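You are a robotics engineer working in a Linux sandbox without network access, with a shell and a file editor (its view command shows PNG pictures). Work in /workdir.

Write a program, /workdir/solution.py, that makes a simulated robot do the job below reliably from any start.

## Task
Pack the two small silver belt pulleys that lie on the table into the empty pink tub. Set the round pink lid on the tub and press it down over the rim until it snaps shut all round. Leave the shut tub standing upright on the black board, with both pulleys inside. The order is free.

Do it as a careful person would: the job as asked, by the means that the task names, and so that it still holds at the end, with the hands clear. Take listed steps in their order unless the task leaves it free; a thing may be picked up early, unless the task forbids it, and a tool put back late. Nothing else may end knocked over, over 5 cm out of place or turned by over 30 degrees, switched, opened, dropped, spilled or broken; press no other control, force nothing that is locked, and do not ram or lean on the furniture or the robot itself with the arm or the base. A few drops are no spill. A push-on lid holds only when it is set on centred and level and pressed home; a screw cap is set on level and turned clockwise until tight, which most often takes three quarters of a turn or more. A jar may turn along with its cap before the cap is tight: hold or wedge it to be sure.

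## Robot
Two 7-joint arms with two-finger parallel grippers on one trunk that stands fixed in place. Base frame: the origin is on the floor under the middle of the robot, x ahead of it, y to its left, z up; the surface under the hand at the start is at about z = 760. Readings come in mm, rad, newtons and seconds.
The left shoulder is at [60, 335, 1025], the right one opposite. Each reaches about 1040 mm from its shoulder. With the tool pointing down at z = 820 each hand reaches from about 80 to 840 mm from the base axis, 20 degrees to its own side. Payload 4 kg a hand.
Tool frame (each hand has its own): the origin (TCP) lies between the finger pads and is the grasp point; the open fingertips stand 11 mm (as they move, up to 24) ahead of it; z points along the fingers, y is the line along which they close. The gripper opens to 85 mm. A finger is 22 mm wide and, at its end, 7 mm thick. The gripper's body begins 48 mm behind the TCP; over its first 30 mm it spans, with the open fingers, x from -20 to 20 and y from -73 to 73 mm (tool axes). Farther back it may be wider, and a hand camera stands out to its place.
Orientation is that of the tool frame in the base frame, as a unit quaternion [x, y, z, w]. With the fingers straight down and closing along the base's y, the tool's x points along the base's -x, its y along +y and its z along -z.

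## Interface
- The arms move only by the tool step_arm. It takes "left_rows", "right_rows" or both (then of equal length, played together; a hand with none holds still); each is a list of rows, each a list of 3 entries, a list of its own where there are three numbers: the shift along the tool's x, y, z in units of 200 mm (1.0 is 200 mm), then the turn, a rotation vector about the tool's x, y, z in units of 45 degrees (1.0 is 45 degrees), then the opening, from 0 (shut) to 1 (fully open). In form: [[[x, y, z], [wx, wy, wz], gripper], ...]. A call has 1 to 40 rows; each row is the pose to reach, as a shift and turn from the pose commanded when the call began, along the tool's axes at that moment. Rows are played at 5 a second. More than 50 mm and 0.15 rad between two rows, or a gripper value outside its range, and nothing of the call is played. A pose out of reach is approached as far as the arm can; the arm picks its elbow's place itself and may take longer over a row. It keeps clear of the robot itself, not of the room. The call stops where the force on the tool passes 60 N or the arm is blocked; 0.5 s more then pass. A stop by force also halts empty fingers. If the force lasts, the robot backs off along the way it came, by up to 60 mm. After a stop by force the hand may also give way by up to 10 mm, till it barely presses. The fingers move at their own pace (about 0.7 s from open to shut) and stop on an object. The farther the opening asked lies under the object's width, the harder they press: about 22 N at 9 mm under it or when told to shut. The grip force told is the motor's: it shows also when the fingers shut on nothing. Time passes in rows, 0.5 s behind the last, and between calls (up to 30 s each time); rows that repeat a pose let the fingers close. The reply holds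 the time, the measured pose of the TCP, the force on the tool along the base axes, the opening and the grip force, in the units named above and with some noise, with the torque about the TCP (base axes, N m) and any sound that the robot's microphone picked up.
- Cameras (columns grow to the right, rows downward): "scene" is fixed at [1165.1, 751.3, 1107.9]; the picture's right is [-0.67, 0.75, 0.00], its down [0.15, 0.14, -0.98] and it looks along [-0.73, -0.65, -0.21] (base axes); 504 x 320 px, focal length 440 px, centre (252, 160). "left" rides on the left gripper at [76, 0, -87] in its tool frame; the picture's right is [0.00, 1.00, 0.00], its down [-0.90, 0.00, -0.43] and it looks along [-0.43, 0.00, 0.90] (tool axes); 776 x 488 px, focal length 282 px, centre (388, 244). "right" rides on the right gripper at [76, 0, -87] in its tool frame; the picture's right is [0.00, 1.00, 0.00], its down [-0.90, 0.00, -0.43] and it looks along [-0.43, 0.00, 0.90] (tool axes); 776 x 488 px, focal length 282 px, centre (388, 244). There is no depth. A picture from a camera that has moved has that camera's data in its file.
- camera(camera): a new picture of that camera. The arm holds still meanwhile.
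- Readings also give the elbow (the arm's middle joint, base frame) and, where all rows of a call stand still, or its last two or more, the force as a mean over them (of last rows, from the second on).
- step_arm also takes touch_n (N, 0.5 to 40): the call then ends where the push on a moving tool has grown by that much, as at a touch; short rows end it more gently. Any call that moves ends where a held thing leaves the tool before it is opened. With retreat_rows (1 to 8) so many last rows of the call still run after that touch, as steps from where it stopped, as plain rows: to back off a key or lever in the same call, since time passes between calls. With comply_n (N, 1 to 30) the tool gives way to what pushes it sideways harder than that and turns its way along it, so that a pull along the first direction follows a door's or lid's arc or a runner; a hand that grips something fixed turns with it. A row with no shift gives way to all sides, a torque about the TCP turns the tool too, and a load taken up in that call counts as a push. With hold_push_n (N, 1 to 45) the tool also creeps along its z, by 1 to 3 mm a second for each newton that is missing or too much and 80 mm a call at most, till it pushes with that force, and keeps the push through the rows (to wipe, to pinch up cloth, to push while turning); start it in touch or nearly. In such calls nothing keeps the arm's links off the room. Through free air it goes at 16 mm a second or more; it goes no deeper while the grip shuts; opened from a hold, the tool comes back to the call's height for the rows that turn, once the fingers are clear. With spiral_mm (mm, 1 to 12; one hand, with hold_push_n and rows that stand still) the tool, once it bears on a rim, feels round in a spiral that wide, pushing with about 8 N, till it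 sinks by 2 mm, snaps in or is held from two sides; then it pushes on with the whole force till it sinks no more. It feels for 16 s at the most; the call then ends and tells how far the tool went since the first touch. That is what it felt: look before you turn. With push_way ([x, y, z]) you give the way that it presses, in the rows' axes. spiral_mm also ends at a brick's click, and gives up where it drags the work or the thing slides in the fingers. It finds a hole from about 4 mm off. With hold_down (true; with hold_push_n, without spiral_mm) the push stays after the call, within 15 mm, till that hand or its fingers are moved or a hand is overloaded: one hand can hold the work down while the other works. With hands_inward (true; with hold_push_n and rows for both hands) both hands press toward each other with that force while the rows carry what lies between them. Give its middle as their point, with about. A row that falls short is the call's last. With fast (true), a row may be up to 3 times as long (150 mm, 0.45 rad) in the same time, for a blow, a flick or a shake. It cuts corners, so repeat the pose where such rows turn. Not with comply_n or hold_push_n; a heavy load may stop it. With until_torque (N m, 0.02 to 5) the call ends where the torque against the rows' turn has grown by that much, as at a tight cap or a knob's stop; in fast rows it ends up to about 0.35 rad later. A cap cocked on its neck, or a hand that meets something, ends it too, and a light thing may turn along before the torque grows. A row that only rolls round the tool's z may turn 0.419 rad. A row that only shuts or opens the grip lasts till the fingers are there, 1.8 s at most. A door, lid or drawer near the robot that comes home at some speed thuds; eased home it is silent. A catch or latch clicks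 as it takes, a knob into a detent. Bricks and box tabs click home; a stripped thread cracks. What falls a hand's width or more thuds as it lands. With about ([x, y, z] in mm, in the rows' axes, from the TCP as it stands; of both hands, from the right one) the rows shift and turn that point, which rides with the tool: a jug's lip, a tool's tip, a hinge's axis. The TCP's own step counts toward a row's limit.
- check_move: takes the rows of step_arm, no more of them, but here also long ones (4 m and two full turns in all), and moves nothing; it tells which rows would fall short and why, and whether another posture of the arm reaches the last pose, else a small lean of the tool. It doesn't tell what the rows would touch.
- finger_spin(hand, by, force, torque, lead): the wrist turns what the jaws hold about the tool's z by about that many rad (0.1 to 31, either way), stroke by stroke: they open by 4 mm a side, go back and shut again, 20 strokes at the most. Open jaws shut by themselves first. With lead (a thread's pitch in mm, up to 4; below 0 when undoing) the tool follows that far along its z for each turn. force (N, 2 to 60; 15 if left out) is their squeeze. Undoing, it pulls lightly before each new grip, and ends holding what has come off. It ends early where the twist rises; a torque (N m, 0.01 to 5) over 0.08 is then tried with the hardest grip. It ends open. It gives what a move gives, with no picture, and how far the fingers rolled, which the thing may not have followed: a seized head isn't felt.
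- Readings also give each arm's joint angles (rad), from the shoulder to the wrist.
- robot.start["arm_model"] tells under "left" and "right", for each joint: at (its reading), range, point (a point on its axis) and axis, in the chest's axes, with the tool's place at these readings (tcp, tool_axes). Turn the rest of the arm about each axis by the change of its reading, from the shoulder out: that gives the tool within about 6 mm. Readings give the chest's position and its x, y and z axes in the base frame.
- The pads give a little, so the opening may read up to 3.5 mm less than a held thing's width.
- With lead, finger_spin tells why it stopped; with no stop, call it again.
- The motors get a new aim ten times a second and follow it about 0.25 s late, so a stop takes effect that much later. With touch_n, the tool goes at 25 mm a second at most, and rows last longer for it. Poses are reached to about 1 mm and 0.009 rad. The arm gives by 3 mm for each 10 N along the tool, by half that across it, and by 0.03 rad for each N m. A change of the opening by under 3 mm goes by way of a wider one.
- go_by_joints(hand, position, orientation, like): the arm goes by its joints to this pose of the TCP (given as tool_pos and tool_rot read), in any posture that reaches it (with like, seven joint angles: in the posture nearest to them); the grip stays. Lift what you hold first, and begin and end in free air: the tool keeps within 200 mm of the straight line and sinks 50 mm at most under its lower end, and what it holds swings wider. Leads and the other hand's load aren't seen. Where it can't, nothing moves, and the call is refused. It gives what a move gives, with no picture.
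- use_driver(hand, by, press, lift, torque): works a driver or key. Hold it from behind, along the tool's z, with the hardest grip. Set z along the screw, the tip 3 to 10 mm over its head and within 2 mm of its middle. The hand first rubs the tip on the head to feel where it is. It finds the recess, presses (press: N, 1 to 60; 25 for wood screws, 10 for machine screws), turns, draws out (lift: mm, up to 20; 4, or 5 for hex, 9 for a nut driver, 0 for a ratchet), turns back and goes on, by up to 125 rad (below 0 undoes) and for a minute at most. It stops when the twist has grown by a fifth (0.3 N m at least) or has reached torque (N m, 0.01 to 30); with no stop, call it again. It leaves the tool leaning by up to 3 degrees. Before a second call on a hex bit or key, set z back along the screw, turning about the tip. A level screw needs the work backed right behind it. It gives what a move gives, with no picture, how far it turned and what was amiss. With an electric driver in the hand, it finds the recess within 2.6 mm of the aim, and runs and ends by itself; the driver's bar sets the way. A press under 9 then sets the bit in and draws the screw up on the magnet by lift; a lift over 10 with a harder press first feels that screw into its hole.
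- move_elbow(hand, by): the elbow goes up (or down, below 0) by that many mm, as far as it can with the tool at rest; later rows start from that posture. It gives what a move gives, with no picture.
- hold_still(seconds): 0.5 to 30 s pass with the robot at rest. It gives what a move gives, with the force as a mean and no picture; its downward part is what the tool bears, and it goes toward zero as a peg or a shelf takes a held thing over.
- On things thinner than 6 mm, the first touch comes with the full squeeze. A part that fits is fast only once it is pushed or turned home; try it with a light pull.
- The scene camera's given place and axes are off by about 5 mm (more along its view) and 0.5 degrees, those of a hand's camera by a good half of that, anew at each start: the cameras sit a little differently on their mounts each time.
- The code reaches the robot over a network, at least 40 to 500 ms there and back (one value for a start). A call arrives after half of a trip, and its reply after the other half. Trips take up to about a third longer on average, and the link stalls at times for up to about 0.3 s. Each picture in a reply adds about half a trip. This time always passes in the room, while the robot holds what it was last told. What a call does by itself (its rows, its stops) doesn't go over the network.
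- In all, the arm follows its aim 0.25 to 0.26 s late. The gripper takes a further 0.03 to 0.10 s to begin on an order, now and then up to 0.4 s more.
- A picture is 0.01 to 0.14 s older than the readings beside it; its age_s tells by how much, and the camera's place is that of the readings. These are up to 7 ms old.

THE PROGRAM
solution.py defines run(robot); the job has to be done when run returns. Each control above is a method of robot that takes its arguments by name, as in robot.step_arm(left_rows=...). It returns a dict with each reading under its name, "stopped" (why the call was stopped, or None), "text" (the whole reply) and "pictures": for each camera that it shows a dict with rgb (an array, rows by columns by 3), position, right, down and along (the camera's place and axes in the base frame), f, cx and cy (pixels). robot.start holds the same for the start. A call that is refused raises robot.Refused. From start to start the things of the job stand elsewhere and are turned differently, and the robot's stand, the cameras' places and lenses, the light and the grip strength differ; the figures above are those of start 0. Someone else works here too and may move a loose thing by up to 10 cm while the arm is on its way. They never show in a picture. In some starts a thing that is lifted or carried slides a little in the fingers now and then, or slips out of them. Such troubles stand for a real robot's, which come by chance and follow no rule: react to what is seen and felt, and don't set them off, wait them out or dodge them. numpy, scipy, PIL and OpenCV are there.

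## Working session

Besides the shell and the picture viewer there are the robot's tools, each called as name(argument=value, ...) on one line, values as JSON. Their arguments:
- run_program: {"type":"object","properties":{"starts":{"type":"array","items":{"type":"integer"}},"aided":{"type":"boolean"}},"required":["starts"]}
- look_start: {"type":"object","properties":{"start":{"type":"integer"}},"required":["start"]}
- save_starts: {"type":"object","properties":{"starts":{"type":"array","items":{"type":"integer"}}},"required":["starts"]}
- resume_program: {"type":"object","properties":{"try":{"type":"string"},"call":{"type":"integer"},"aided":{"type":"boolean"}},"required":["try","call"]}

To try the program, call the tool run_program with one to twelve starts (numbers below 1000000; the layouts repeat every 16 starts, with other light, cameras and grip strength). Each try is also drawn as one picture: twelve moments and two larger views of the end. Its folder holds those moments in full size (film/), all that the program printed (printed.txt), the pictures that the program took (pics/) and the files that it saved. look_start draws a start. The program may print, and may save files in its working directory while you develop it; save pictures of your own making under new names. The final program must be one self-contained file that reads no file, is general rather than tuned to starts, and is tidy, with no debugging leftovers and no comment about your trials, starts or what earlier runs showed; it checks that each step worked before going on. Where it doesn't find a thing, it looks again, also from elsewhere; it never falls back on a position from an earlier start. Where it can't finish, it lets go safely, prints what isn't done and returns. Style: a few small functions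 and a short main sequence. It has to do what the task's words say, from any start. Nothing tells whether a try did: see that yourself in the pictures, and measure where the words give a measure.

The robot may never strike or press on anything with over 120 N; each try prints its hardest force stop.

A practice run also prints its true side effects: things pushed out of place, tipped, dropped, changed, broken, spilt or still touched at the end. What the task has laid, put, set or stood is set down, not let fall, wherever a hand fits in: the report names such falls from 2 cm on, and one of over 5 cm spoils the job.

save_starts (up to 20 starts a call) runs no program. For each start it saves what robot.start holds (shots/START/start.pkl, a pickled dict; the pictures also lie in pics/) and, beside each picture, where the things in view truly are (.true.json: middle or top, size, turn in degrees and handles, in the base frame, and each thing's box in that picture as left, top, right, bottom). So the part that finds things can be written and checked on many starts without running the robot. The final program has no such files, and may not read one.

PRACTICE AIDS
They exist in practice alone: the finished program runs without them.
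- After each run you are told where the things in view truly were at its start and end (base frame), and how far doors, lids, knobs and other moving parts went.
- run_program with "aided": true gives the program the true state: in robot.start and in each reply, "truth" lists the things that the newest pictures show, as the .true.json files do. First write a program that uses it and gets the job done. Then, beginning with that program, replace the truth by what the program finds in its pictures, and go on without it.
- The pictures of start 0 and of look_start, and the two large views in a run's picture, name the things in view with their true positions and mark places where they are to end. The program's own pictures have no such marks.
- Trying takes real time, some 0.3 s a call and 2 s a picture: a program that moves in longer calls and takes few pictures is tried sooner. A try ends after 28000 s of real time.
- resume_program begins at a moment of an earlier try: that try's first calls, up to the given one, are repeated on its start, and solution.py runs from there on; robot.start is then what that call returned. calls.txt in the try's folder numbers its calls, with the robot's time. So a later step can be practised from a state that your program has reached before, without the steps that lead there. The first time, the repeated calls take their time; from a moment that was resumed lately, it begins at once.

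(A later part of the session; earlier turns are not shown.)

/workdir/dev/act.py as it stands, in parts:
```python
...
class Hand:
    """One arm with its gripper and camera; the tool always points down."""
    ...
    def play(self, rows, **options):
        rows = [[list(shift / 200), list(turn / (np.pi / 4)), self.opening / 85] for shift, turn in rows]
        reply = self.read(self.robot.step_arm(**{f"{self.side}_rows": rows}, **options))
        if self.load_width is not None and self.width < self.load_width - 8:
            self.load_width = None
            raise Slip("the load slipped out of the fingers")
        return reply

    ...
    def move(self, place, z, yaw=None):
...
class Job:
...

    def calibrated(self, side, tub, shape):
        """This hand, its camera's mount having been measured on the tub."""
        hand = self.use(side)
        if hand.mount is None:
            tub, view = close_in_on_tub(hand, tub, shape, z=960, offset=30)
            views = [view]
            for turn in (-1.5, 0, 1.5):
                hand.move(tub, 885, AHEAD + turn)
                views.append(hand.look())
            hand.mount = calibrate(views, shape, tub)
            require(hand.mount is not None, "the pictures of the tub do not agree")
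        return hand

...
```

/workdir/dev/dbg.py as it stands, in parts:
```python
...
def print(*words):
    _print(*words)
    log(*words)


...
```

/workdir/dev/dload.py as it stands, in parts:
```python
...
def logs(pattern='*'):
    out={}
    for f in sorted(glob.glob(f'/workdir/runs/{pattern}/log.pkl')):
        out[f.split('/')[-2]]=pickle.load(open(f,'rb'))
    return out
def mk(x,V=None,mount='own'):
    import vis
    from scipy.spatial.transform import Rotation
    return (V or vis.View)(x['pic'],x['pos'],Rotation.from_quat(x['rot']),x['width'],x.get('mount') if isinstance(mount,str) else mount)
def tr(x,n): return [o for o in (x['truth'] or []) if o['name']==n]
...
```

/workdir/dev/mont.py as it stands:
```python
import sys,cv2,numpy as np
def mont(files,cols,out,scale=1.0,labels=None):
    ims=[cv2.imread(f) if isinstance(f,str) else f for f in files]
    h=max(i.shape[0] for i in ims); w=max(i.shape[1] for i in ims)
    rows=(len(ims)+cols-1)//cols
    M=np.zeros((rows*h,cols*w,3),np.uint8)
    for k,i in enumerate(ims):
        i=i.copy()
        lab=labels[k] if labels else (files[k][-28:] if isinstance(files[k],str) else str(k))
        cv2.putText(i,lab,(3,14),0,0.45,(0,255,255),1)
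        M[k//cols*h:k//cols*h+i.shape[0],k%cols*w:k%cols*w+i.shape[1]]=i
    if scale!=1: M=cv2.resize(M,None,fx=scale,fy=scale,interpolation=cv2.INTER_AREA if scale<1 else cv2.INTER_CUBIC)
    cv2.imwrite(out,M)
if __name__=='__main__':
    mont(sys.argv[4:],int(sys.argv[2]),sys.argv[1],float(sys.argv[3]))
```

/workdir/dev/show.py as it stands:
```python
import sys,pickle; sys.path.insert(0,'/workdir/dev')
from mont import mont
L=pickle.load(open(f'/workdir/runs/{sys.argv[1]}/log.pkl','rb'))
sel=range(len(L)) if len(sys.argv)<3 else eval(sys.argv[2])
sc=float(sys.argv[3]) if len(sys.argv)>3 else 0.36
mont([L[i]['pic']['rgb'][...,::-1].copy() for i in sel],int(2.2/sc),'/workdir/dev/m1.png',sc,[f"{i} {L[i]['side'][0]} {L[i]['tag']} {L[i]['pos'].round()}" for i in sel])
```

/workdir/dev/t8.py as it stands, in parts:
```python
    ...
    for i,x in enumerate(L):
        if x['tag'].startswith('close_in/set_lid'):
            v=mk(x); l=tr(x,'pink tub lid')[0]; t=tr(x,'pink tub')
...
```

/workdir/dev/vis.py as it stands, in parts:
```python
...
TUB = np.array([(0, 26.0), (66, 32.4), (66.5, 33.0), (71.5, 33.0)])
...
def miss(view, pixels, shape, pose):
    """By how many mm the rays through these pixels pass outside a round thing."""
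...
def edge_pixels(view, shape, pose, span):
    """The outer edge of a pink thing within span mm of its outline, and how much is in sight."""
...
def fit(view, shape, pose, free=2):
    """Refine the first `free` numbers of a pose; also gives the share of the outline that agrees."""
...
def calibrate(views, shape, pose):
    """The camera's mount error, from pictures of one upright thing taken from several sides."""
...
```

run_program(starts=[18,19,20,22,23,25,26,29,30,31], aided=true)

```text
start 18: the program ran to its end; ended at 247 s after 123 calls; force stops 0; side effects: none; picture: runs/019_start18/film.png
truly, at the start (base frame, mm): belt pulley middle [420.0, 357.0, 768.0], turned 93.0 degrees; pink tub middle [465.0, 23.0, 796.0], turned 75.0 degrees; belt pulley middle [547.0, -86.0, 768.0], turned 99.0 degrees; black board middle [734.0, 223.0, 768.0], turned -92.0 degrees; pink tub lid middle [430.0, -190.0, 765.0], turned -90.0 degrees; yellow sticky flag middle [635.0, 248.0, 777.0], turned 85.0 degrees; eraser middle [600.0, -220.0, 766.0], turned -110.0 degrees; white block middle [735.0, 456.0, 883.0]; yellow sticky flag middle [699.0, 231.0, 779.0], turned 178.0 degrees; cardboard box lid middle [761.0, 454.0, 874.0], turned to -0.0 degrees (shut 0.0, open 150.0); yellow sticky flag middle [674.0, -18.0, 760.0], turned 138.0 degrees; marker pen middle [610.0, -350.0, 769.0], turned -78.0 degrees; small screwdriver middle [713.0, -94.0, 767.0], turned -53.0 degrees; cardboard box middle [757.0, 455.0, 816.0], turned -93.0 degrees; sticky note pad middle [760.0, -139.0, 769.0], turned -70.0 degrees
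truly, at the end (base frame, mm): pink tub middle [710.0, 158.0, 813.0], turned 80.0 degrees; black board middle [734.0, 223.0, 768.0], turned -92.0 degrees; white block middle [735.0, 456.0, 883.0]; sponge middle [620.0, -520.0, 776.0]; marker pen middle [610.0, -350.0, 769.0], turned -78.0 degrees; flux remover bottle trigger middle [640.0, -709.0, 940.0], turned to -0.0 degrees (shut 0.0, open 20.0); flux remover bottle middle [630.0, -680.0, 872.0], turned 110.0 degrees; cardboard box lid middle [761.0, 454.0, 874.0], turned to -0.0 degrees (shut 0.0, open 150.0); yellow sticky flag middle [635.0, 248.0, 777.0], turned 85.0 degrees; eraser middle [600.0, -220.0, 766.0], turned -110.0 degrees; cardboard box middle [757.0, 455.0, 816.0], turned -93.0 degrees
truly, parts that move: cardboard box lid turns from 0 (shut) to 150 (open) degrees: -0 at the start, -0 to -0 on the way, -0 at the end; flux remover bottle trigger turns from 0 (shut) to 20 (open) degrees: -0 at the start, -0 to -0 on the way, -0 at the end

start 19: the program ran to its end; ended at 236 s after 130 calls; force stops 0; side effects: none; picture: runs/019_start19/film.png
truly, at the start (base frame, mm): belt pulley middle [344.0, 392.0, 768.0], turned 101.0 degrees; pink tub middle [580.0, -48.0, 796.0], turned -103.0 degrees; belt pulley middle [436.0, 309.0, 768.0], turned -22.0 degrees; black board middle [784.0, 223.0, 768.0], turned -92.0 degrees; pink tub lid middle [480.0, -190.0, 765.0], turned -90.0 degrees; yellow sticky flag middle [685.0, 248.0, 777.0], turned 85.0 degrees; eraser middle [650.0, -220.0, 766.0], turned -110.0 degrees; white block middle [785.0, 456.0, 883.0]; yellow sticky flag middle [749.0, 231.0, 779.0], turned 178.0 degrees; yellow sticky flag middle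 [724.0, -18.0, 760.0], turned 138.0 degrees; cardboard box lid middle [811.0, 454.0, 874.0], turned to -0.0 degrees (shut 0.0, open 150.0)
truly, at the end (base frame, mm): pink tub middle [731.0, 159.0, 813.0], turned -102.0 degrees; black board middle [784.0, 223.0, 768.0], turned -92.0 degrees; marker pen middle [660.0, -350.0, 769.0], turned -78.0 degrees; sponge middle [670.0, -520.0, 776.0]; white block middle [785.0, 456.0, 883.0]; flux remover bottle middle [680.0, -680.0, 872.0], turned 110.0 degrees; cardboard box lid middle [811.0, 454.0, 874.0], turned to -0.0 degrees (shut 0.0, open 150.0); eraser middle [650.0, -220.0, 766.0], turned -110.0 degrees; yellow sticky flag middle [685.0, 248.0, 777.0], turned 85.0 degrees
truly, parts that move: cardboard box lid turns from 0 (shut) to 150 (open) degrees: -0 at the start, -0 to -0 on the way, -0 at the end

start 20: the program ran to its end; ended at 256 s after 140 calls; force stops 0; side effects: none; picture: runs/019_start20/film.png
truly, at the start (base frame, mm): belt pulley middle [489.0, 76.0, 768.0], turned -46.0 degrees; pink tub middle [416.0, -25.0, 796.0], turned 104.0 degrees; belt pulley middle [534.0, 290.0, 768.0], turned 175.0 degrees; black board middle [785.0, 225.0, 768.0], turned 178.0 degrees; pink tub lid middle [530.0, -190.0, 765.0], turned -90.0 degrees; eraser middle [700.0, -220.0, 766.0], turned -110.0 degrees; yellow sticky flag middle [793.0, 260.0, 779.0], turned 89.0 degrees; yellow sticky flag middle [809.0, 324.0, 777.0], turned -4.0 degrees
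truly, at the end (base frame, mm): pink tub middle [715.0, 225.0, 813.0], turned 105.0 degrees; black board middle [785.0, 225.0, 768.0], turned 178.0 degrees; pink tub lid middle [715.0, 225.0, 848.0], turned -99.0 degrees; marker pen middle [710.0, -350.0, 769.0], turned -78.0 degrees; sponge middle [720.0, -520.0, 776.0]
truly, parts that move: flux remover bottle trigger turns from 0 (shut) to 20 (open) degrees: -0 at the start, -0 to -0 on the way, -0 at the end; cardboard box lid turns from 0 (shut) to 150 (open) degrees: -0 at the start, -0 to -0 on the way, -0 at the end
pack_pulley: the fingers have not closed on the thing

start 22: the program ran to its end; ended at 676 s after 381 calls; force stops 0; side effects: pink tub tipped; picture: runs/019_start22/film.png
truly, at the start (base frame, mm): belt pulley middle [546.0, 117.0, 768.0], turned -112.0 degrees; pink tub middle [467.0, 55.0, 796.0], turned 101.0 degrees; belt pulley middle [379.0, -120.0, 768.0], turned 115.0 degrees; black board middle [784.0, 223.0, 768.0], turned -92.0 degrees; pink tub lid middle [480.0, -190.0, 765.0], turned -90.0 degrees; eraser middle [650.0, -220.0, 766.0], turned -110.0 degrees; marker pen middle [660.0, -350.0, 769.0], turned -78.0 degrees; yellow sticky flag middle [724.0, -18.0, 760.0], turned 138.0 degrees; small screwdriver middle [763.0, -94.0, 767.0], turned -53.0 degrees; sticky note pad middle [810.0, -140.0, 769.0], turned -70.0 degrees; driver bit middle [829.0, -99.0, 763.0], turned -88.0 degrees; sponge middle [670.0, -520.0, 776.0]; yellow sticky flag middle [685.0, 248.0, 777.0], turned 85.0 degrees
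truly, at the end (base frame, mm): pink tub middle [714.0, 159.0, 808.0], turned 94.0 degrees; black board middle [784.0, 223.0, 768.0], turned -92.0 degrees; marker pen middle [660.0, -350.0, 769.0], turned -78.0 degrees; white block middle [785.0, 456.0, 883.0]; cardboard box lid middle [811.0, 454.0, 874.0], turned to -0.0 degrees (shut 0.0, open 150.0); eraser middle [650.0, -220.0, 766.0], turned -110.0 degrees; yellow sticky flag middle [685.0, 248.0, 777.0], turned 86.0 degrees
truly, parts that move: cardboard box lid turns from 0 (shut) to 150 (open) degrees: -0 at the start, -0 to -0 on the way, -0 at the end
pack_pulley: the pictures of the tub do not agree
stand_on_board: the tub is not where it was seen
stand_on_board: the upright tub is nowhere to be seen
stand_on_board: the upright tub is nowhere to be seen
stand_on_board: the upright tub is nowhere to be seen
stand_on_board: the upright tub is nowhere to be seen
stand_on_board: the upright tub is nowhere to be seen
stand_on_board: the upright tub is nowhere to be seen
stand_on_board: the upright tub is nowhere to be seen
stand_on_board: the upright tub is nowhere to be seen
stand_on_board: the upright tub is nowhere to be seen
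stand_on_board: the upright tub is nowhere to be seen
NOT done: tub stood on the board

start 23: the program ran to its end; ended at 255 s after 142 calls; force stops 0; side effects: none; picture: runs/019_start23/film.png
truly, at the start (base frame, mm): belt pulley middle [601.0, 36.0, 768.0], turned -129.0 degrees; pink tub middle [591.0, -31.0, 796.0], turned 75.0 degrees; belt pulley middle [447.0, 297.0, 768.0], turned -61.0 degrees; black board middle [834.0, 223.0, 768.0], turned -92.0 degrees; pink tub lid middle [530.0, -190.0, 765.0], turned -90.0 degrees; yellow sticky flag middle [735.0, 248.0, 777.0], turned 85.0 degrees; yellow sticky flag middle [799.0, 231.0, 779.0], turned 178.0 degrees; white block middle [835.0, 456.0, 883.0]; eraser middle [700.0, -220.0, 766.0], turned -110.0 degrees
truly, at the end (base frame, mm): pink tub middle [734.0, 159.0, 813.0], turned 73.0 degrees; black board middle [834.0, 223.0, 768.0], turned -92.0 degrees; marker pen middle [710.0, -350.0, 769.0], turned -78.0 degrees
truly, parts that move: cardboard box lid turns from 0 (shut) to 150 (open) degrees: -0 at the start, -0 to -0 on the way, -0 at the end

start 25: the program ran to its end; ended at 897 s after 555 calls; force stops 0; side effects: none; picture: runs/019_start25/film.png
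truly, at the start (base frame, mm): belt pulley middle [620.0, 66.0, 768.0], turned 146.0 degrees; pink tub middle [467.0, 50.0, 796.0], turned -175.0 degrees; belt pulley middle [620.0, 7.0, 768.0], turned 124.0 degrees; black board middle [834.0, 223.0, 768.0], turned -92.0 degrees; pink tub lid middle [530.0, -190.0, 765.0], turned -90.0 degrees; eraser middle [700.0, -220.0, 766.0], turned -110.0 degrees
truly, at the end (base frame, mm): pink tub middle [739.0, 163.0, 813.0], turned -177.0 degrees; black board middle [834.0, 223.0, 768.0], turned -92.0 degrees
truly, parts that move: cardboard box lid turns from 0 (shut) to 150 (open) degrees: -0 at the start, -0 to -0 on the way, -0 at the end
set_lid: the lid does not go over the rim
set_lid: the lid does not go over the rim
set_lid: the lid does not go over the rim
set_lid: the lid does not go over the rim
set_lid: the lid does not go over the rim
set_lid: the lid does not go over the rim
set_lid: the lid does not go over the rim
set_lid: the lid does not go over the rim
set_lid: the lid does not go over the rim
set_lid: the lid does not go over the rim

start 26: the program ran to its end; ended at 225 s after 128 calls; force stops 0; side effects: none; picture: runs/019_start26/film.png
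truly, at the start (base frame, mm): belt pulley middle [364.0, 218.0, 768.0], turned 59.0 degrees; pink tub middle [368.0, 44.0, 796.0], turned 73.0 degrees; belt pulley middle [552.0, -4.0, 768.0], turned 174.0 degrees; black board middle [734.0, 273.0, 768.0], turned -92.0 degrees; yellow sticky flag middle [635.0, 298.0, 777.0], turned 85.0 degrees; pink tub lid middle [430.0, -140.0, 765.0], turned -90.0 degrees; yellow sticky flag middle [699.0, 281.0, 779.0], turned 178.0 degrees; white block middle [735.0, 506.0, 883.0]; cardboard box lid middle [761.0, 504.0, 874.0], turned to -0.0 degrees (shut 0.0, open 150.0); eraser middle [600.0, -170.0, 766.0], turned -110.0 degrees
truly, at the end (base frame, mm): pink tub middle [710.0, 210.0, 813.0], turned 72.0 degrees; black board middle [734.0, 273.0, 768.0], turned -92.0 degrees; flux remover bottle middle [630.0, -630.0, 872.0], turned 110.0 degrees; sponge middle [620.0, -470.0, 776.0]; white block middle [735.0, 506.0, 883.0]; marker pen middle [610.0, -300.0, 769.0], turned -78.0 degrees; yellow sticky flag middle [635.0, 298.0, 777.0], turned 85.0 degrees; cardboard box lid middle [761.0, 504.0, 874.0], turned to -0.0 degrees (shut 0.0, open 150.0); pink tub lid middle [710.0, 210.0, 848.0], turned -90.0 degrees; yellow sticky flag middle [699.0, 281.0, 779.0], turned 178.0 degrees; cardboard box middle [757.0, 505.0, 816.0], turned -93.0 degrees; eraser middle [600.0, -170.0, 766.0], turned -110.0 degrees; circuit board middle [740.0, -440.0, 767.0], turned -84.0 degrees
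truly, parts that move: cardboard box lid turns from 0 (shut) to 150 (open) degrees: -0 at the start, -0 to -0 on the way, -0 at the end

start 29: the program ran to its end; ended at 233 s after 132 calls; force stops 0; side effects: none; picture: runs/019_start29/film.png
truly, at the start (base frame, mm): belt pulley middle [336.0, 314.0, 768.0], turned -34.0 degrees; pink tub middle [458.0, 174.0, 796.0], turned 178.0 degrees; belt pulley middle [380.0, 76.0, 768.0], turned 39.0 degrees; black board middle [734.0, 273.0, 768.0], turned -92.0 degrees; pink tub lid middle [430.0, -140.0, 765.0], turned -90.0 degrees; white block middle [735.0, 506.0, 883.0]; eraser middle [600.0, -170.0, 766.0], turned -110.0 degrees; yellow sticky flag middle [674.0, 32.0, 760.0], turned 138.0 degrees; cardboard box lid middle [761.0, 504.0, 874.0], turned to -0.0 degrees (shut 0.0, open 150.0); yellow sticky flag middle [635.0, 298.0, 777.0], turned 85.0 degrees; small screwdriver middle [713.0, -44.0, 767.0], turned -53.0 degrees; cardboard box middle [757.0, 505.0, 816.0], turned -93.0 degrees; yellow sticky flag middle [699.0, 281.0, 779.0], turned 178.0 degrees
truly, at the end (base frame, mm): pink tub middle [714.0, 206.0, 813.0], turned 179.0 degrees; black board middle [734.0, 273.0, 768.0], turned -92.0 degrees; flux remover bottle middle [630.0, -630.0, 872.0], turned 110.0 degrees; sponge middle [620.0, -470.0, 776.0]; white block middle [735.0, 506.0, 883.0]; marker pen middle [610.0, -300.0, 769.0], turned -78.0 degrees; yellow sticky flag middle [635.0, 298.0, 777.0], turned 85.0 degrees; cardboard box lid middle [761.0, 504.0, 874.0], turned to -0.0 degrees (shut 0.0, open 150.0); yellow sticky flag middle [699.0, 281.0, 779.0], turned 178.0 degrees; pink tub lid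 middle [714.0, 206.0, 848.0], turned -89.0 degrees; cardboard box middle [757.0, 505.0, 816.0], turned -93.0 degrees
truly, parts that move: cardboard box lid turns from 0 (shut) to 150 (open) degrees: -0 at the start, -0 to -0 on the way, -0 at the end

start 30: the program ran to its end; ended at 270 s after 127 calls; force stops 0; side effects: none; picture: runs/019_start30/film.png
truly, at the start (base frame, mm): belt pulley middle [457.0, 431.0, 768.0], turned -158.0 degrees; pink tub middle [460.0, -45.0, 796.0], turned -57.0 degrees; belt pulley middle [603.0, -28.0, 768.0], turned 43.0 degrees; black board middle [834.0, 223.0, 768.0], turned -92.0 degrees; pink tub lid middle [530.0, -190.0, 765.0], turned -90.0 degrees; yellow sticky flag middle [735.0, 248.0, 777.0], turned 85.0 degrees; eraser middle [700.0, -220.0, 766.0], turned -110.0 degrees; yellow sticky flag middle [799.0, 231.0, 779.0], turned 178.0 degrees
truly, at the end (base frame, mm): pink tub middle [738.0, 159.0, 813.0], turned -57.0 degrees; black board middle [834.0, 223.0, 768.0], turned -92.0 degrees
truly, parts that move: cardboard box lid turns from 0 (shut) to 150 (open) degrees: -0 at the start, -0 to -0 on the way, -0 at the end

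start 31: the program ran to its end; ended at 241 s after 127 calls; force stops 0; side effects: none; picture: runs/019_start31/film.png
truly, at the start (base frame, mm): belt pulley middle [505.0, -95.0, 768.0], turned 73.0 degrees; pink tub middle [557.0, 4.0, 796.0], turned -75.0 degrees; belt pulley middle [428.0, 229.0, 768.0], turned 170.0 degrees; black board middle [784.0, 174.0, 768.0], turned -92.0 degrees; pink tub lid middle [480.0, -240.0, 765.0], turned -90.0 degrees; yellow sticky flag middle [685.0, 198.0, 777.0], turned 85.0 degrees; eraser middle [650.0, -270.0, 766.0], turned -110.0 degrees
truly, at the end (base frame, mm): pink tub middle [720.0, 106.0, 813.0], turned -73.0 degrees; black board middle [784.0, 173.0, 768.0], turned -92.0 degrees; marker pen middle [660.0, -400.0, 769.0], turned -78.0 degrees; white block middle [785.0, 406.0, 883.0]; sponge middle [670.0, -570.0, 776.0]; eraser middle [650.0, -270.0, 766.0], turned -110.0 degrees; cardboard box lid middle [811.0, 405.0, 874.0], turned to -0.0 degrees (shut 0.0, open 150.0)
truly, parts that move: cardboard box lid turns from 0 (shut) to 150 (open) degrees: -0 at the start, -0 to -0 on the way, -0 at the end; control box power switch turns from -9 (shut) to 9 (open) degrees: 9 at the start, 9 to 9 on the way, 9 at the end
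```

```bash
cd /workdir; grep -A12 "lid pressed home" runs/019_start22/dbg.txt | cut -c1-170; echo; grep -h -E "carried|set down" runs/019*/dbg.txt | paste - - | cut -c1-120; echo; grep -E "lid in hand|lid touch|lined|snap" runs/019_start25/dbg.txt | sed -n '1,12p;88,97p' | cut -c1-120; python dev/t8.py '019*' | awk 'NR<=24' | cut -c1-150 | grep -E "tub err"
```

```text
[29] done: lid pressed home
[33] between fingers [ 0.5 -0.2  0.   0.   0. ] 1.00
[34] carried [461.5 144.5 782.5   0.7   0.4] 0.88
[34] set down True 785.30
[35] stand_on_board: the tub is not where it was seen
[45] stand_on_board: the upright tub is nowhere to be seen
[55] stand_on_board: the upright tub is nowhere to be seen
[65] stand_on_board: the upright tub is nowhere to be seen
[75] stand_on_board: the upright tub is nowhere to be seen
[85] stand_on_board: the upright tub is nowhere to be seen
[95] stand_on_board: the upright tub is nowhere to be seen
[105] stand_on_board: the upright tub is nowhere to be seen
[115] stand_on_board: the upright tub is nowhere to be seen

[28] carried [467.6  21.2 783.6  -0.    1. ] 0.97	[28] set down True 785.80
[29] carried [579.6 -53.2 782.8   0.1  -0.4] 1.00	[29] set down True 777.60
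[31] carried [415.9 -25.1 782.3  -0.4  -0.1] 0.96	[31] set down True 777.60
[34] carried [461.5 144.5 782.5   0.7   0.4] 0.88	[34] set down True 785.30
[29] carried [589.1 -25.8 783.4   0.2   0.9] 0.99	[29] set down True 777.50
[80] carried [476.7  56.2 785.7   1.1  -0.6] 0.99	[80] set down True 777.20
[28] carried [373.3  45.  781.4  -0.6  -0.3] 0.97	[28] set down True 777.40
[30] carried [459.1 175.  781.8   0.1  -0. ] 0.83	[30] set down True 777.70
[29] carried [462.1 -41.4 783.3   0.    0.6] 0.97	[29] set down True 777.60
[28] carried [557.6   4.2 784.5  -0.2   0.7] 0.99	[28] set down True 777.70

[21] lid in hand [ -1.8   0.2 -17.5] [ 0.2 -0.9] 0.99 tub [465.7  52.6 760.    0.    0. ]
[21] lined up [-0.2 -0.4 73.5]
[21] lid touch [-0.2 -0.5 71.2]
[22] lid in hand [ -1.2   0.2 -17.4] [ 0.3 -1.1] 0.99 tub [466.1  52.6 760.    0.    0. ]
[22] lined up [ 0.3 -0.3 74.6]
[22] lid touch [-0.1 -0.5 71.4]
[23] lid in hand [ -1.    0.1 -17.1] [ 0.2 -1.2] 1.00 tub [465.5  52.8 760.    0.    0. ]
[23] lined up [ 0.4  0.1 74.8]
[23] lid touch [ 0.5  0.3 71.5]
[26] lid in hand [ -0.3   0.6 -19.1] [ 0.9 -1.6] 0.98 tub [465.1  53.3 760.    0.    0. ]
[26] lined up [ 0.2  0.3 73. ]
[26] lid touch [-0.  -0.2 71.3]
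[68] lid in hand [ -1.5   0.6 -16.8] [-0.8 -1.2] 0.98 tub [474.   54.9 760.    0.    0. ]
[68] lined up [-0.3  0.3 74.5]
[68] lid touch [ 0.   0.4 71.7]
[71] lid in hand [ -2.5   0.5 -17.8] [-0.3 -0.7] 0.99 tub [473.1  55.1 760.    0.    0. ]
[71] lined up [-0.3  0.3 73.5]
[71] lid touch [-0.2  0.1 71.6]
[72] lid in hand [ -2.4   0.4 -17.8] [-0.2 -1. ] 0.98 tub [472.8  54.8 760.    0.    0. ]
[72] lined up [-0.4 -0.2 73. ]
[72] lid touch [-0.3  0.6 71.4]
[73] lid in hand [ -2.   0. -18.] [-0.1 -1.4] 0.98 tub [472.3  55.2 760.    0.    0. ]Traceback (most recent call last):
  File "/workdir/dev/t8.py", line 22, in <module>
    mont(ims[:8],4,'dev/m1.png',0.8,lab)
    ~~~~^^^^^^^^^^^^^^^^^^^^^^^^^^^^^^^^
  File "/workdir/dev/mont.py", line 4, in mont
    h=max(i.shape[0] for i in ims); w=max(i.shape[1] for i in ims)
ValueError: max() iterable argument is empty
```

```bash
cd /workdir && sed -i "s/x\['tag'\].startswith('close_in\/set_lid')/x['tag'].startswith(('close_in\/close_in_on_tub\/seat_lid','close_in\/pick_lid'))/" dev/t8.py && grep -n "" runs/019_start22/calls.txt | sed -n '128,146p' | cut -c1-220; grep -n "" runs/019_start18/calls.txt | sed -n '112,123p' | cut -c1-220; python dev/show.py 019_start22 "range(31,35)" 0.55
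```

```text
128:128 233.4 s step_arm
129:129 233.6 s camera
130:130 235.1 s step_arm
131:131 238.6 s step_arm
132:132 238.8 s camera
133:133 240.8 s step_arm
134:134 241.7 s step_arm
135:135 241.8 s camera
136:136 244.2 s step_arm
137:137 245.4 s step_arm
138:138 246.5 s step_arm
139:139 247.6 s step_arm
140:140 248.8 s step_arm
141:141 248.9 s camera
142:142 251.3 s step_arm
143:143 251.4 s camera
144:144 254.4 s step_arm
145:145 256.5 s step_arm
146:146 256.6 s camera
112:112 231.5 s step_arm
113:113 231.8 s camera
114:114 233.8 s step_arm
115:115 234.9 s step_arm
116:116 235.2 s camera
117:117 237.5 s step_arm
118:118 238.8 s step_arm
119:119 239.9 s step_arm
120:120 241.2 s step_arm
121:121 243.2 s step_arm
122:122 243.5 s camera
123:123 246.7 s step_arm
```

View /workdir/dev/m1.png

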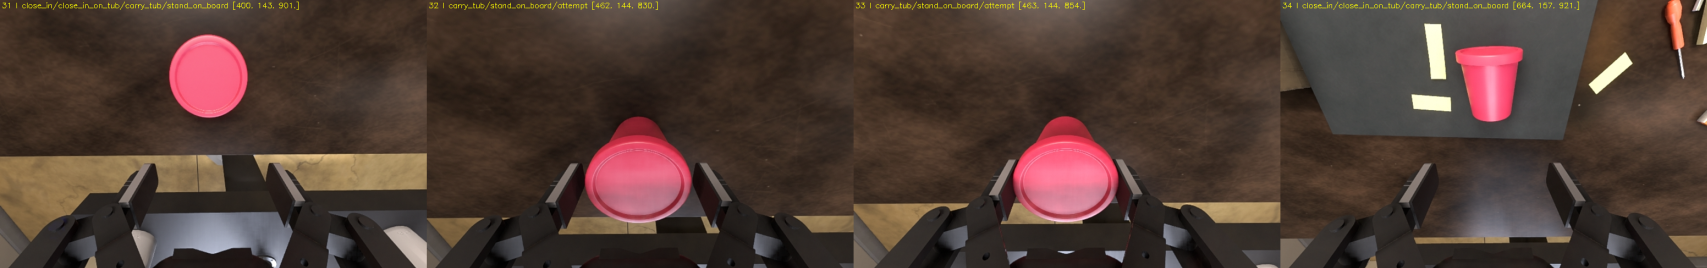

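```bash
cd /workdir && cat > solution.py <<'E'
def run(robot):
    r = robot.camera(camera="left")
    print(robot.start["text"][:0], robot.start["left_tool_pos"], robot.start["left_force"], robot.start["left_gripper_width"], robot.start.get("stopped"))
    for o in r["truth"]:
        if "tub" in o["name"]:
            print({k: o[k] for k in o if k in ("name", "centre", "tilt", "foot_top_z")})
    robot.camera(camera="scene")
E
```

```text
(no output)
```

resume_program(try="runs/019_start22", call=136, aided=true)

```text
start 22: the program ran to its end; ended at 240 s after 2 calls; force stops 0; side effects: pink tub/cap is still touched; picture: runs/020_start22/film.png
truly, at the start (base frame, mm): belt pulley middle [546.0, 117.0, 768.0], turned -112.0 degrees; pink tub middle [467.0, 55.0, 796.0], turned 101.0 degrees; belt pulley middle [379.0, -120.0, 768.0], turned 115.0 degrees; black board middle [784.0, 223.0, 768.0], turned -92.0 degrees; pink tub lid middle [480.0, -190.0, 765.0], turned -90.0 degrees; eraser middle [650.0, -220.0, 766.0], turned -110.0 degrees; marker pen middle [660.0, -350.0, 769.0], turned -78.0 degrees; yellow sticky flag middle [724.0, -18.0, 760.0], turned 138.0 degrees; small screwdriver middle [763.0, -94.0, 767.0], turned -53.0 degrees; sticky note pad middle [810.0, -140.0, 769.0], turned -70.0 degrees; driver bit middle [829.0, -99.0, 763.0], turned -88.0 degrees; sponge middle [670.0, -520.0, 776.0]; yellow sticky flag middle [685.0, 248.0, 777.0], turned 85.0 degrees
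truly, at the end (base frame, mm): pink tub middle [704.0, 157.0, 819.0], turned 99.0 degrees; black board middle [784.0, 223.0, 768.0], turned -92.0 degrees; pink tub lid middle [724.0, 157.0, 848.0], turned -99.0 degrees; yellow sticky flag middle [749.0, 231.0, 779.0], turned 178.0 degrees; yellow sticky flag middle [685.0, 248.0, 777.0], turned 85.0 degrees; yellow sticky flag middle [724.0, -18.0, 760.0], turned 138.0 degrees; small screwdriver middle [763.0, -94.0, 767.0], turned -53.0 degrees; driver bit middle [829.0, -99.0, 763.0], turned -88.0 degrees; white block middle [785.0, 456.0, 883.0]; cardboard box lid middle [811.0, 454.0, 874.0], turned to -0.0 degrees (shut 0.0, open 150.0); cardboard box middle [807.0, 455.0, 816.0], turned -93.0 degrees; sticky note pad middle [810.0, -140.0, 769.0], turned -70.0 degrees; yellow pencil middle [863.0, -126.0, 764.0], turned -92.0 degrees; white stand middle [1109.0, 255.0, 844.0], turned -90.0 degrees; pink relay middle [1061.0, 34.0, 792.0], turned -72.0 degrees; eraser middle [650.0, -220.0, 766.0], turned -110.0 degrees
truly, parts that move: cardboard box lid turns from 0 (shut) to 150 (open) degrees: -0 at the start, -0 to -0 on the way, -0 at the end; control box power switch turns from -9 (shut) to 9 (open) degrees: 9 at the start, 9 to 9 on the way, 9 at the end
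 [726.5, 156.7, 856.2] [-1.4, 0.3, 2.7] 72.7 None
{'name': 'pink tub', 'centre': [703.0, 157.0, 819.0], 'tilt': 36, 'foot_top_z': [767.0, 871.0]}
{'name': 'pink tub lid', 'centre': [724.0, 157.0, 848.0], 'tilt': 36, 'foot_top_z': [818.0, 877.0]}
```

```bash
cd /workdir && (cat dev/vis.py; echo; cat dev/act.py; cat <<'E'
def run(robot):
    h = Hand(robot, "left"); h.opening = 0
    def show(tag):
        r = robot.camera(camera="left")
        print(tag, h.pos, h.width, [(o["centre"], o.get("tilt")) for o in r["truth"] if o["name"] == "pink tub"])
    show("start")
    h.move([726.5, 156.7], h.pos[2] + 60)
    show("end")
    h.move([463, 144], h.pos[2])
    show("back")
    h.move([726.5, 156.7], h.pos[2])
    show("end")
    # height of the path, sampled by cutting the move short
    for n in (2, 3):
        z = h.pos[2]
        h.play([(h.rot.inv().apply([-38.0 * k, 0, 0]), np.zeros(3)) for k in range(1, n + 1)])
        print(h.pos)
E
) > solution.py
```

```text
(no output)
```

resume_program(try="runs/019_start22", call=135, aided=true)

```text
start 22: the program ran to its end; ended at 248 s after 9 calls; force stops 0; side effects: pink tub/cap is still touched; picture: runs/021_start22/film.png
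truly, at the start (base frame, mm): belt pulley middle [546.0, 117.0, 768.0], turned -112.0 degrees; pink tub middle [467.0, 55.0, 796.0], turned 101.0 degrees; belt pulley middle [379.0, -120.0, 768.0], turned 115.0 degrees; black board middle [784.0, 223.0, 768.0], turned -92.0 degrees; pink tub lid middle [480.0, -190.0, 765.0], turned -90.0 degrees; eraser middle [650.0, -220.0, 766.0], turned -110.0 degrees; marker pen middle [660.0, -350.0, 769.0], turned -78.0 degrees; yellow sticky flag middle [724.0, -18.0, 760.0], turned 138.0 degrees; small screwdriver middle [763.0, -94.0, 767.0], turned -53.0 degrees; sticky note pad middle [810.0, -140.0, 769.0], turned -70.0 degrees; driver bit middle [829.0, -99.0, 763.0], turned -88.0 degrees; sponge middle [670.0, -520.0, 776.0]; yellow sticky flag middle [685.0, 248.0, 777.0], turned 85.0 degrees
truly, at the end (base frame, mm): pink tub middle [531.0, 156.0, 871.0], turned 102.0 degrees; black board middle [784.0, 223.0, 768.0], turned -92.0 degrees; pink tub lid middle [532.0, 157.0, 906.0], turned -100.0 degrees; yellow sticky flag middle [685.0, 248.0, 777.0], turned 85.0 degrees; yellow sticky flag middle [749.0, 231.0, 779.0], turned 178.0 degrees; yellow sticky flag middle [724.0, -18.0, 760.0], turned 138.0 degrees; small screwdriver middle [763.0, -94.0, 767.0], turned -53.0 degrees; white block middle [785.0, 456.0, 883.0]; marker pen middle [660.0, -350.0, 769.0], turned -78.0 degrees; cardboard box lid middle [811.0, 454.0, 874.0], turned to -0.0 degrees (shut 0.0, open 150.0); driver bit middle [829.0, -99.0, 763.0], turned -88.0 degrees; cardboard box middle [807.0, 455.0, 816.0], turned -93.0 degrees; eraser middle [650.0, -220.0, 766.0], turned -110.0 degrees; sticky note pad middle [810.0, -140.0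, 769.0], turned -70.0 degrees
truly, parts that move: cardboard box lid turns from 0 (shut) to 150 (open) degrees: -0 at the start, -0 to -0 on the way, -0 at the end; control box power switch turns from -9 (shut) to 9 (open) degrees: 9 at the start, 9 to 9 on the way, 9 at the end
start [463.9 144.4 853.3] 72.9 [([460.0, 145.0, 820.0], 0)]
end [726.7 157.4 911.7] 73.1 [([722.0, 157.0, 870.0], 1)]
back [461.9 143.8 912.6] 73.1 [([457.0, 142.0, 871.0], 2)]
end [727.5 155.8 912. ] 73.1 [([722.0, 155.0, 870.0], 2)]
[650.7 157.2 913.1]
[536.6 157.1 913.4]
```

```bash
cd /workdir && python dev/t8.py '019*' | grep "tub err" | awk '!s[$1]++ || ($1=="019_start25" && ++n<4)' | sed 's/019_//' | cut -c1-150; python dev/t8.py '019_start25' >/dev/null
```

```text
start18 20 m[ 1.5  2.1 -0.4  1.3  0.4 -0.7] lid err [0.4 0.5 0.5] tilt [-0.3 -1.1] 0 a1.00 tub err [ 0.2 -0.3] z760.6
start19 21 m[-1.3 -1.4  0.3 -1.7 -1.4 -7. ] lid err [-0.  -0.4 -0.4] tilt [ 0.4 -0.6] 0 a1.00 tub err [-0.4  0.1] z759.7
start20 23 m[ 2.3  1.4 -5.5  2.8 -1.7 -0.9] lid err [-0.4 -0.1 -0.9] tilt [-1.7  0.3] 1 a1.00 tub err [-0.7  0.6] z759.5
start22 26 m[ 0.2 -1.5 -6.  -0.3  6.  -8. ] lid err [ 0.3  0.3 -0.7] tilt [-1.1 -0.1] 0 a0.99 tub err [0.8 0.9] z760.2
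start23 21 m[ 1.   1.   3.7  8.4  0.4 -4.8] lid err [-0.1  0.2  0.4] tilt [ 0.3 -1.3] 0 a1.00 tub err [0.6 0.6] z760.6
start25 20 m[  0.3   2.7  -2.2  13.8   2.2 -17.1] lid err [-0.5  0.1 -1. ] tilt [ 0.2 -0.9] 0 a0.99 tub err [-1.3  2.6] z760.1
start25 21 m[  0.3   2.7  -2.2  13.8   2.2 -17.1] lid err [-0.1 -0.2 -0.1] tilt [ 0.4 -1.1] 0 a0.99 tub err [-0.9  1.6] z760.2
start25 22 m[  0.3   2.7  -2.2  13.8   2.2 -17.1] lid err [-0.8 -0.3 -0.2] tilt [ 0.1 -1.1] 0 a1.00 tub err [-0.5  1.8] z760.7
start25 25 m[  0.3   2.7  -2.2  13.8   2.2 -17.1] lid err [-0.6 -0.1 -0.2] tilt [ 0.8 -1.8] 1 a0.98 tub err [-0.9  2.3] z760.5
start26 20 m[ 2.1  2.8 -0.7  4.8 -2.  -1.9] lid err [-0.1  0.1  1. ] tilt [ 0.8 -0.4] 1 a0.98 tub err [-0.7  0.2] z759.8
start29 22 m[-0.4  1.7 -2.7 10.  -4.2 -2.7] lid err [-0.8  0.1 -0.3] tilt [-0.3 -2.3] 0 a0.99 tub err [-0.2 -0.5] z760.6
start30 21 m[ 0.9 -1.6  0.9 -0.5 -1.5  0.6] lid err [-1.1 -0.5  0.2] tilt [0.  0.3] 1 a0.99 tub err [-0.5  0.1] z759.8
start31 20 m[-1.3  0.4  1.   5.2 -0.2  2.3] lid err [-0.5  0.2  0.2] tilt [-0.5 -1. ] 0 a1.00 tub err [-0.4  0.1] z760.5
```

View /workdir/dev/m1.png

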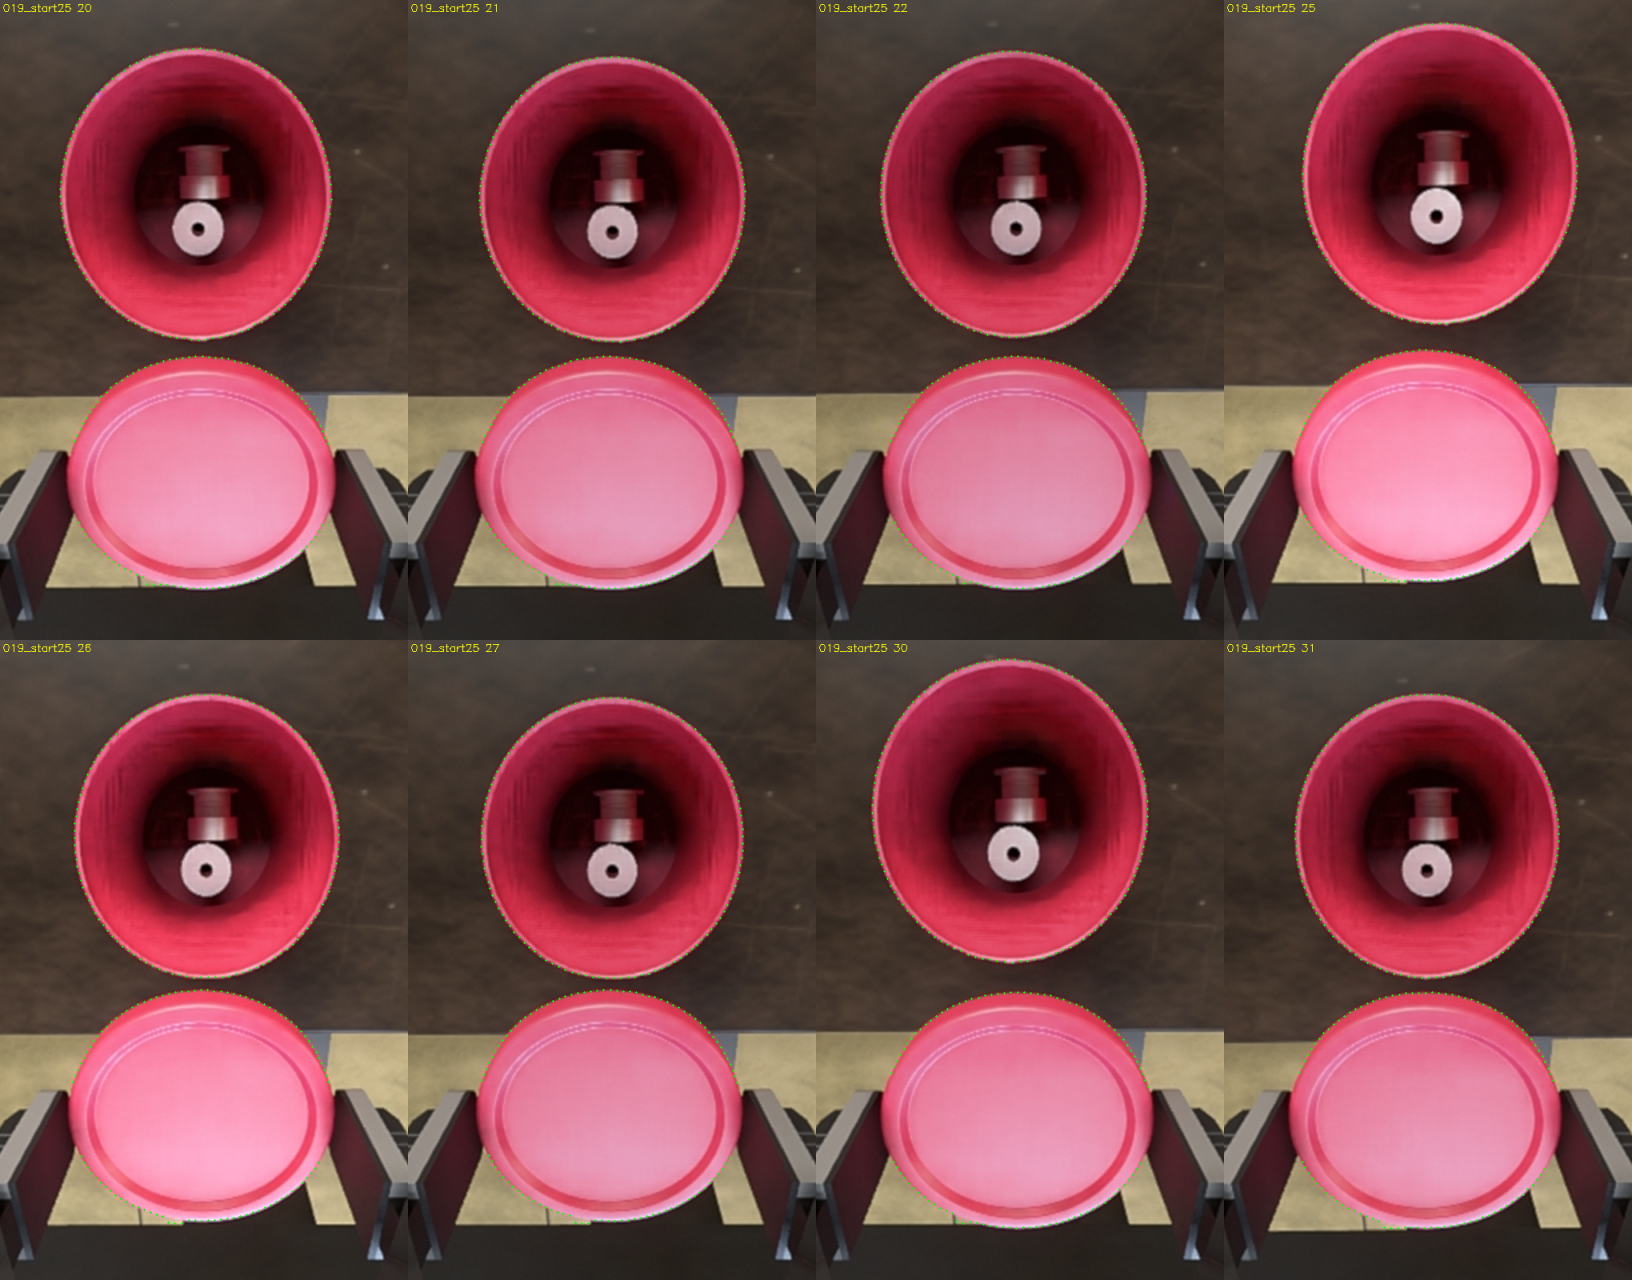

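```bash
cd /workdir && cat > dev/t10.py <<'E'
import sys; sys.path.insert(0,'dev')
from dload import *; from vis import *; from mont import mont
np.set_printoptions(precision=1,suppress=True,linewidth=200)
for k,L in logs(sys.argv[1]).items():
    for i in range(1,len(L)-2):
        if all(x['tag'].startswith('calibrated') for x in L[i:i+3]):
            X=L[i-1:i+3]; T=[tr(x,'pink tub')[0]['centre'][:2] for x in X]
            V=[mk(x) for x in X]; shape=TUB
            p=fit(V[0],shape,np.r_[T[0],760,0,0])[0]
            m=calibrate(V,shape,p)
            print(k,i,X[0]['side'][0],m,'truth',T[0],'moved' if np.ptp(T,axis=0).max()>1 else '')
            if len(sys.argv)>2:
              ims=[]
              for v,x,t in zip(V,X,T):
                q,a=fit(v,shape,np.r_[t,760,0,0]); px=edge_pixels(v,shape,q,3)[0]; g=miss(v,px,shape,q)
                print('    ',t,q[:2]-t,round(a,2),len(px),'rms %.2f'%np.sqrt(np.mean(np.minimum(g**2,1))),x['pic'].get('age_s'))
                im=cv2.resize(x['pic']['rgb'][...,::-1],None,fx=2,fy=2,interpolation=cv2.INTER_CUBIC)
                for u,e in zip(px,g): cv2.circle(im,tuple(np.int32(u*2+1)),1,(0,255,0) if abs(e)<0.5 else (255,255,0),-1)
                c=np.int32(px.mean(0)*2); ims.append(im[max(c[1]-170,0):c[1]+170,c[0]-170:c[0]+170])
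              if X[0]['side'][0]==sys.argv[2]: mont(ims,4,'dev/m1.png',1,['']*4)
E
python dev/t10.py 019_start25 r
```

```text
019_start25 2 l [-2.1  3.8  0.5 12.9 -0.7 -3.5] truth [467.0, 50.0] 
     [467.0, 50.0] [-0.3 -0.6] 1.0 120 rms 0.31 0.108
     [467.0, 50.0] [-0.4 -0.6] 1.0 120 rms 0.23 0.097
     [467.0, 50.0] [-0.1 -0.2] 1.0 120 rms 0.16 0.107
     [467.0, 50.0] [-0.2 -0.7] 1.0 120 rms 0.23 0.094
019_start25 16 r [  0.4   2.7  -2.3  13.8   1.7 -16.6] truth [467.0, 50.0] 
     [467.0, 50.0] [-0.   0.4] 1.0 120 rms 0.14 0.093
     [467.0, 50.0] [-0.1  0.3] 1.0 120 rms 0.14 0.092
     [467.0, 50.0] [-0.2  0.6] 1.0 120 rms 0.13 0.103
     [467.0, 50.0] [-0.   0.3] 1.0 120 rms 0.23 0.109
```

View /workdir/dev/m1.png

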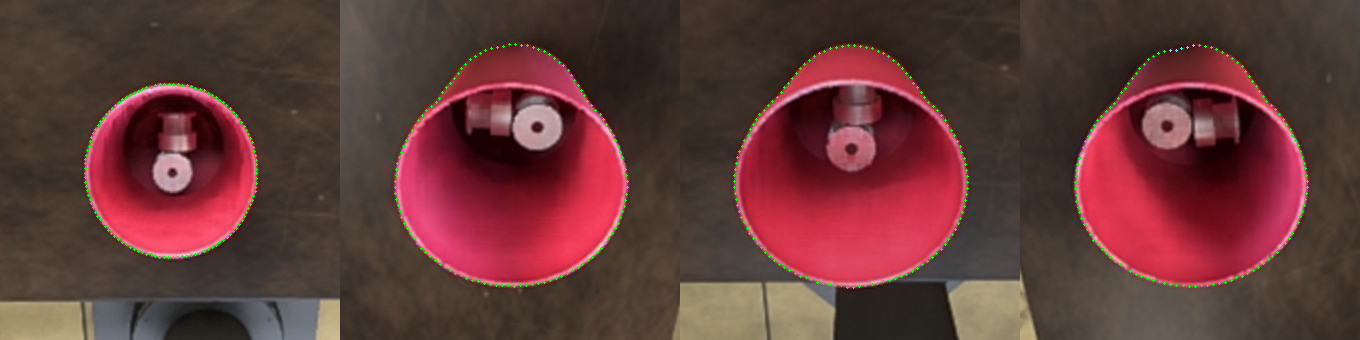

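```bash
cd /workdir && cat > dev/t11.py <<'E'
import sys; sys.path.insert(0,'dev')
from dload import *; from vis import *
np.set_printoptions(precision=1,suppress=True,linewidth=200)
for k,L in logs(sys.argv[1]).items():
    S=[x for x in L if x['tag'].startswith('close_in/close_in_on_tub/seat_lid')]
    if not S: continue
    s=S[0]
    I=[i for i in range(1,len(L)-2) if all(x['tag'].startswith('calibrated') and x['side']==s['side'] for x in L[i:i+3])]
    X=L[I[-1]-1:I[-1]+3]; T=[tr(x,'pink tub')[0]['centre'][:2] for x in X+[s]]
    if np.ptp(T,axis=0).max()>0: continue
    out=k[4:]
    for XX in (X,X+[s]):
        V=[mk(x) for x in XX]
        p=fit(V[0],TUB,np.r_[T[0],760,0,0])[0]
        m=calibrate(V,TUB,p); V=[mk(x,mount=m) for x in X+[s]]
        P=np.array([fit(v,TUB,p)[0][:2] for v in V])
        out+=f"  m {m} spread {P[:4].std(0)} lidview-mean {P[4]-P[1:4].mean(0)}"
    print(out)
E
python dev/t11.py '01[689]*'
```

```text
start19  m [-1.3 -1.5  0.3 -2.2 -1.3 -6.8] spread [0.1 0.1] lidview-mean [-0.1  0.7]  m [-0.2 -1.6  0.1 -3.  -7.5 -1. ] spread [0.1 0.1] lidview-mean [-0. -0.]
start20  m [ 2.3  1.4 -5.5  2.7 -1.6 -1. ] spread [0.1 0.1] lidview-mean [-0.2  0.4]  m [ 2.9  1.2 -5.7  1.7 -4.8  1.4] spread [0.1 0.1] lidview-mean [-0.   0.1]
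start23  m [ 1.   1.   3.7  8.1  0.5 -5. ] spread [0.1 0.1] lidview-mean [0.2 0. ]  m [ 1.   1.2  4.   8.9  0.3 -4.9] spread [0.1 0.1] lidview-mean [0.1 0. ]
start25  m [  0.4   2.7  -2.3  13.8   1.7 -16.6] spread [0.1 0.1] lidview-mean [-1.1  2.2]  m [  4.1   0.5  -3.    3.  -18.7   2.1] spread [0.1 0.1] lidview-mean [-0.2  0. ]
start29  m [-0.4  1.7 -2.7 10.1 -4.6 -2.4] spread [0. 0.] lidview-mean [-0.6  0.1]  m [-0.2  0.5 -3.   4.1 -5.5 -1.8] spread [0.1 0.1] lidview-mean [-0.2  0. ]
```

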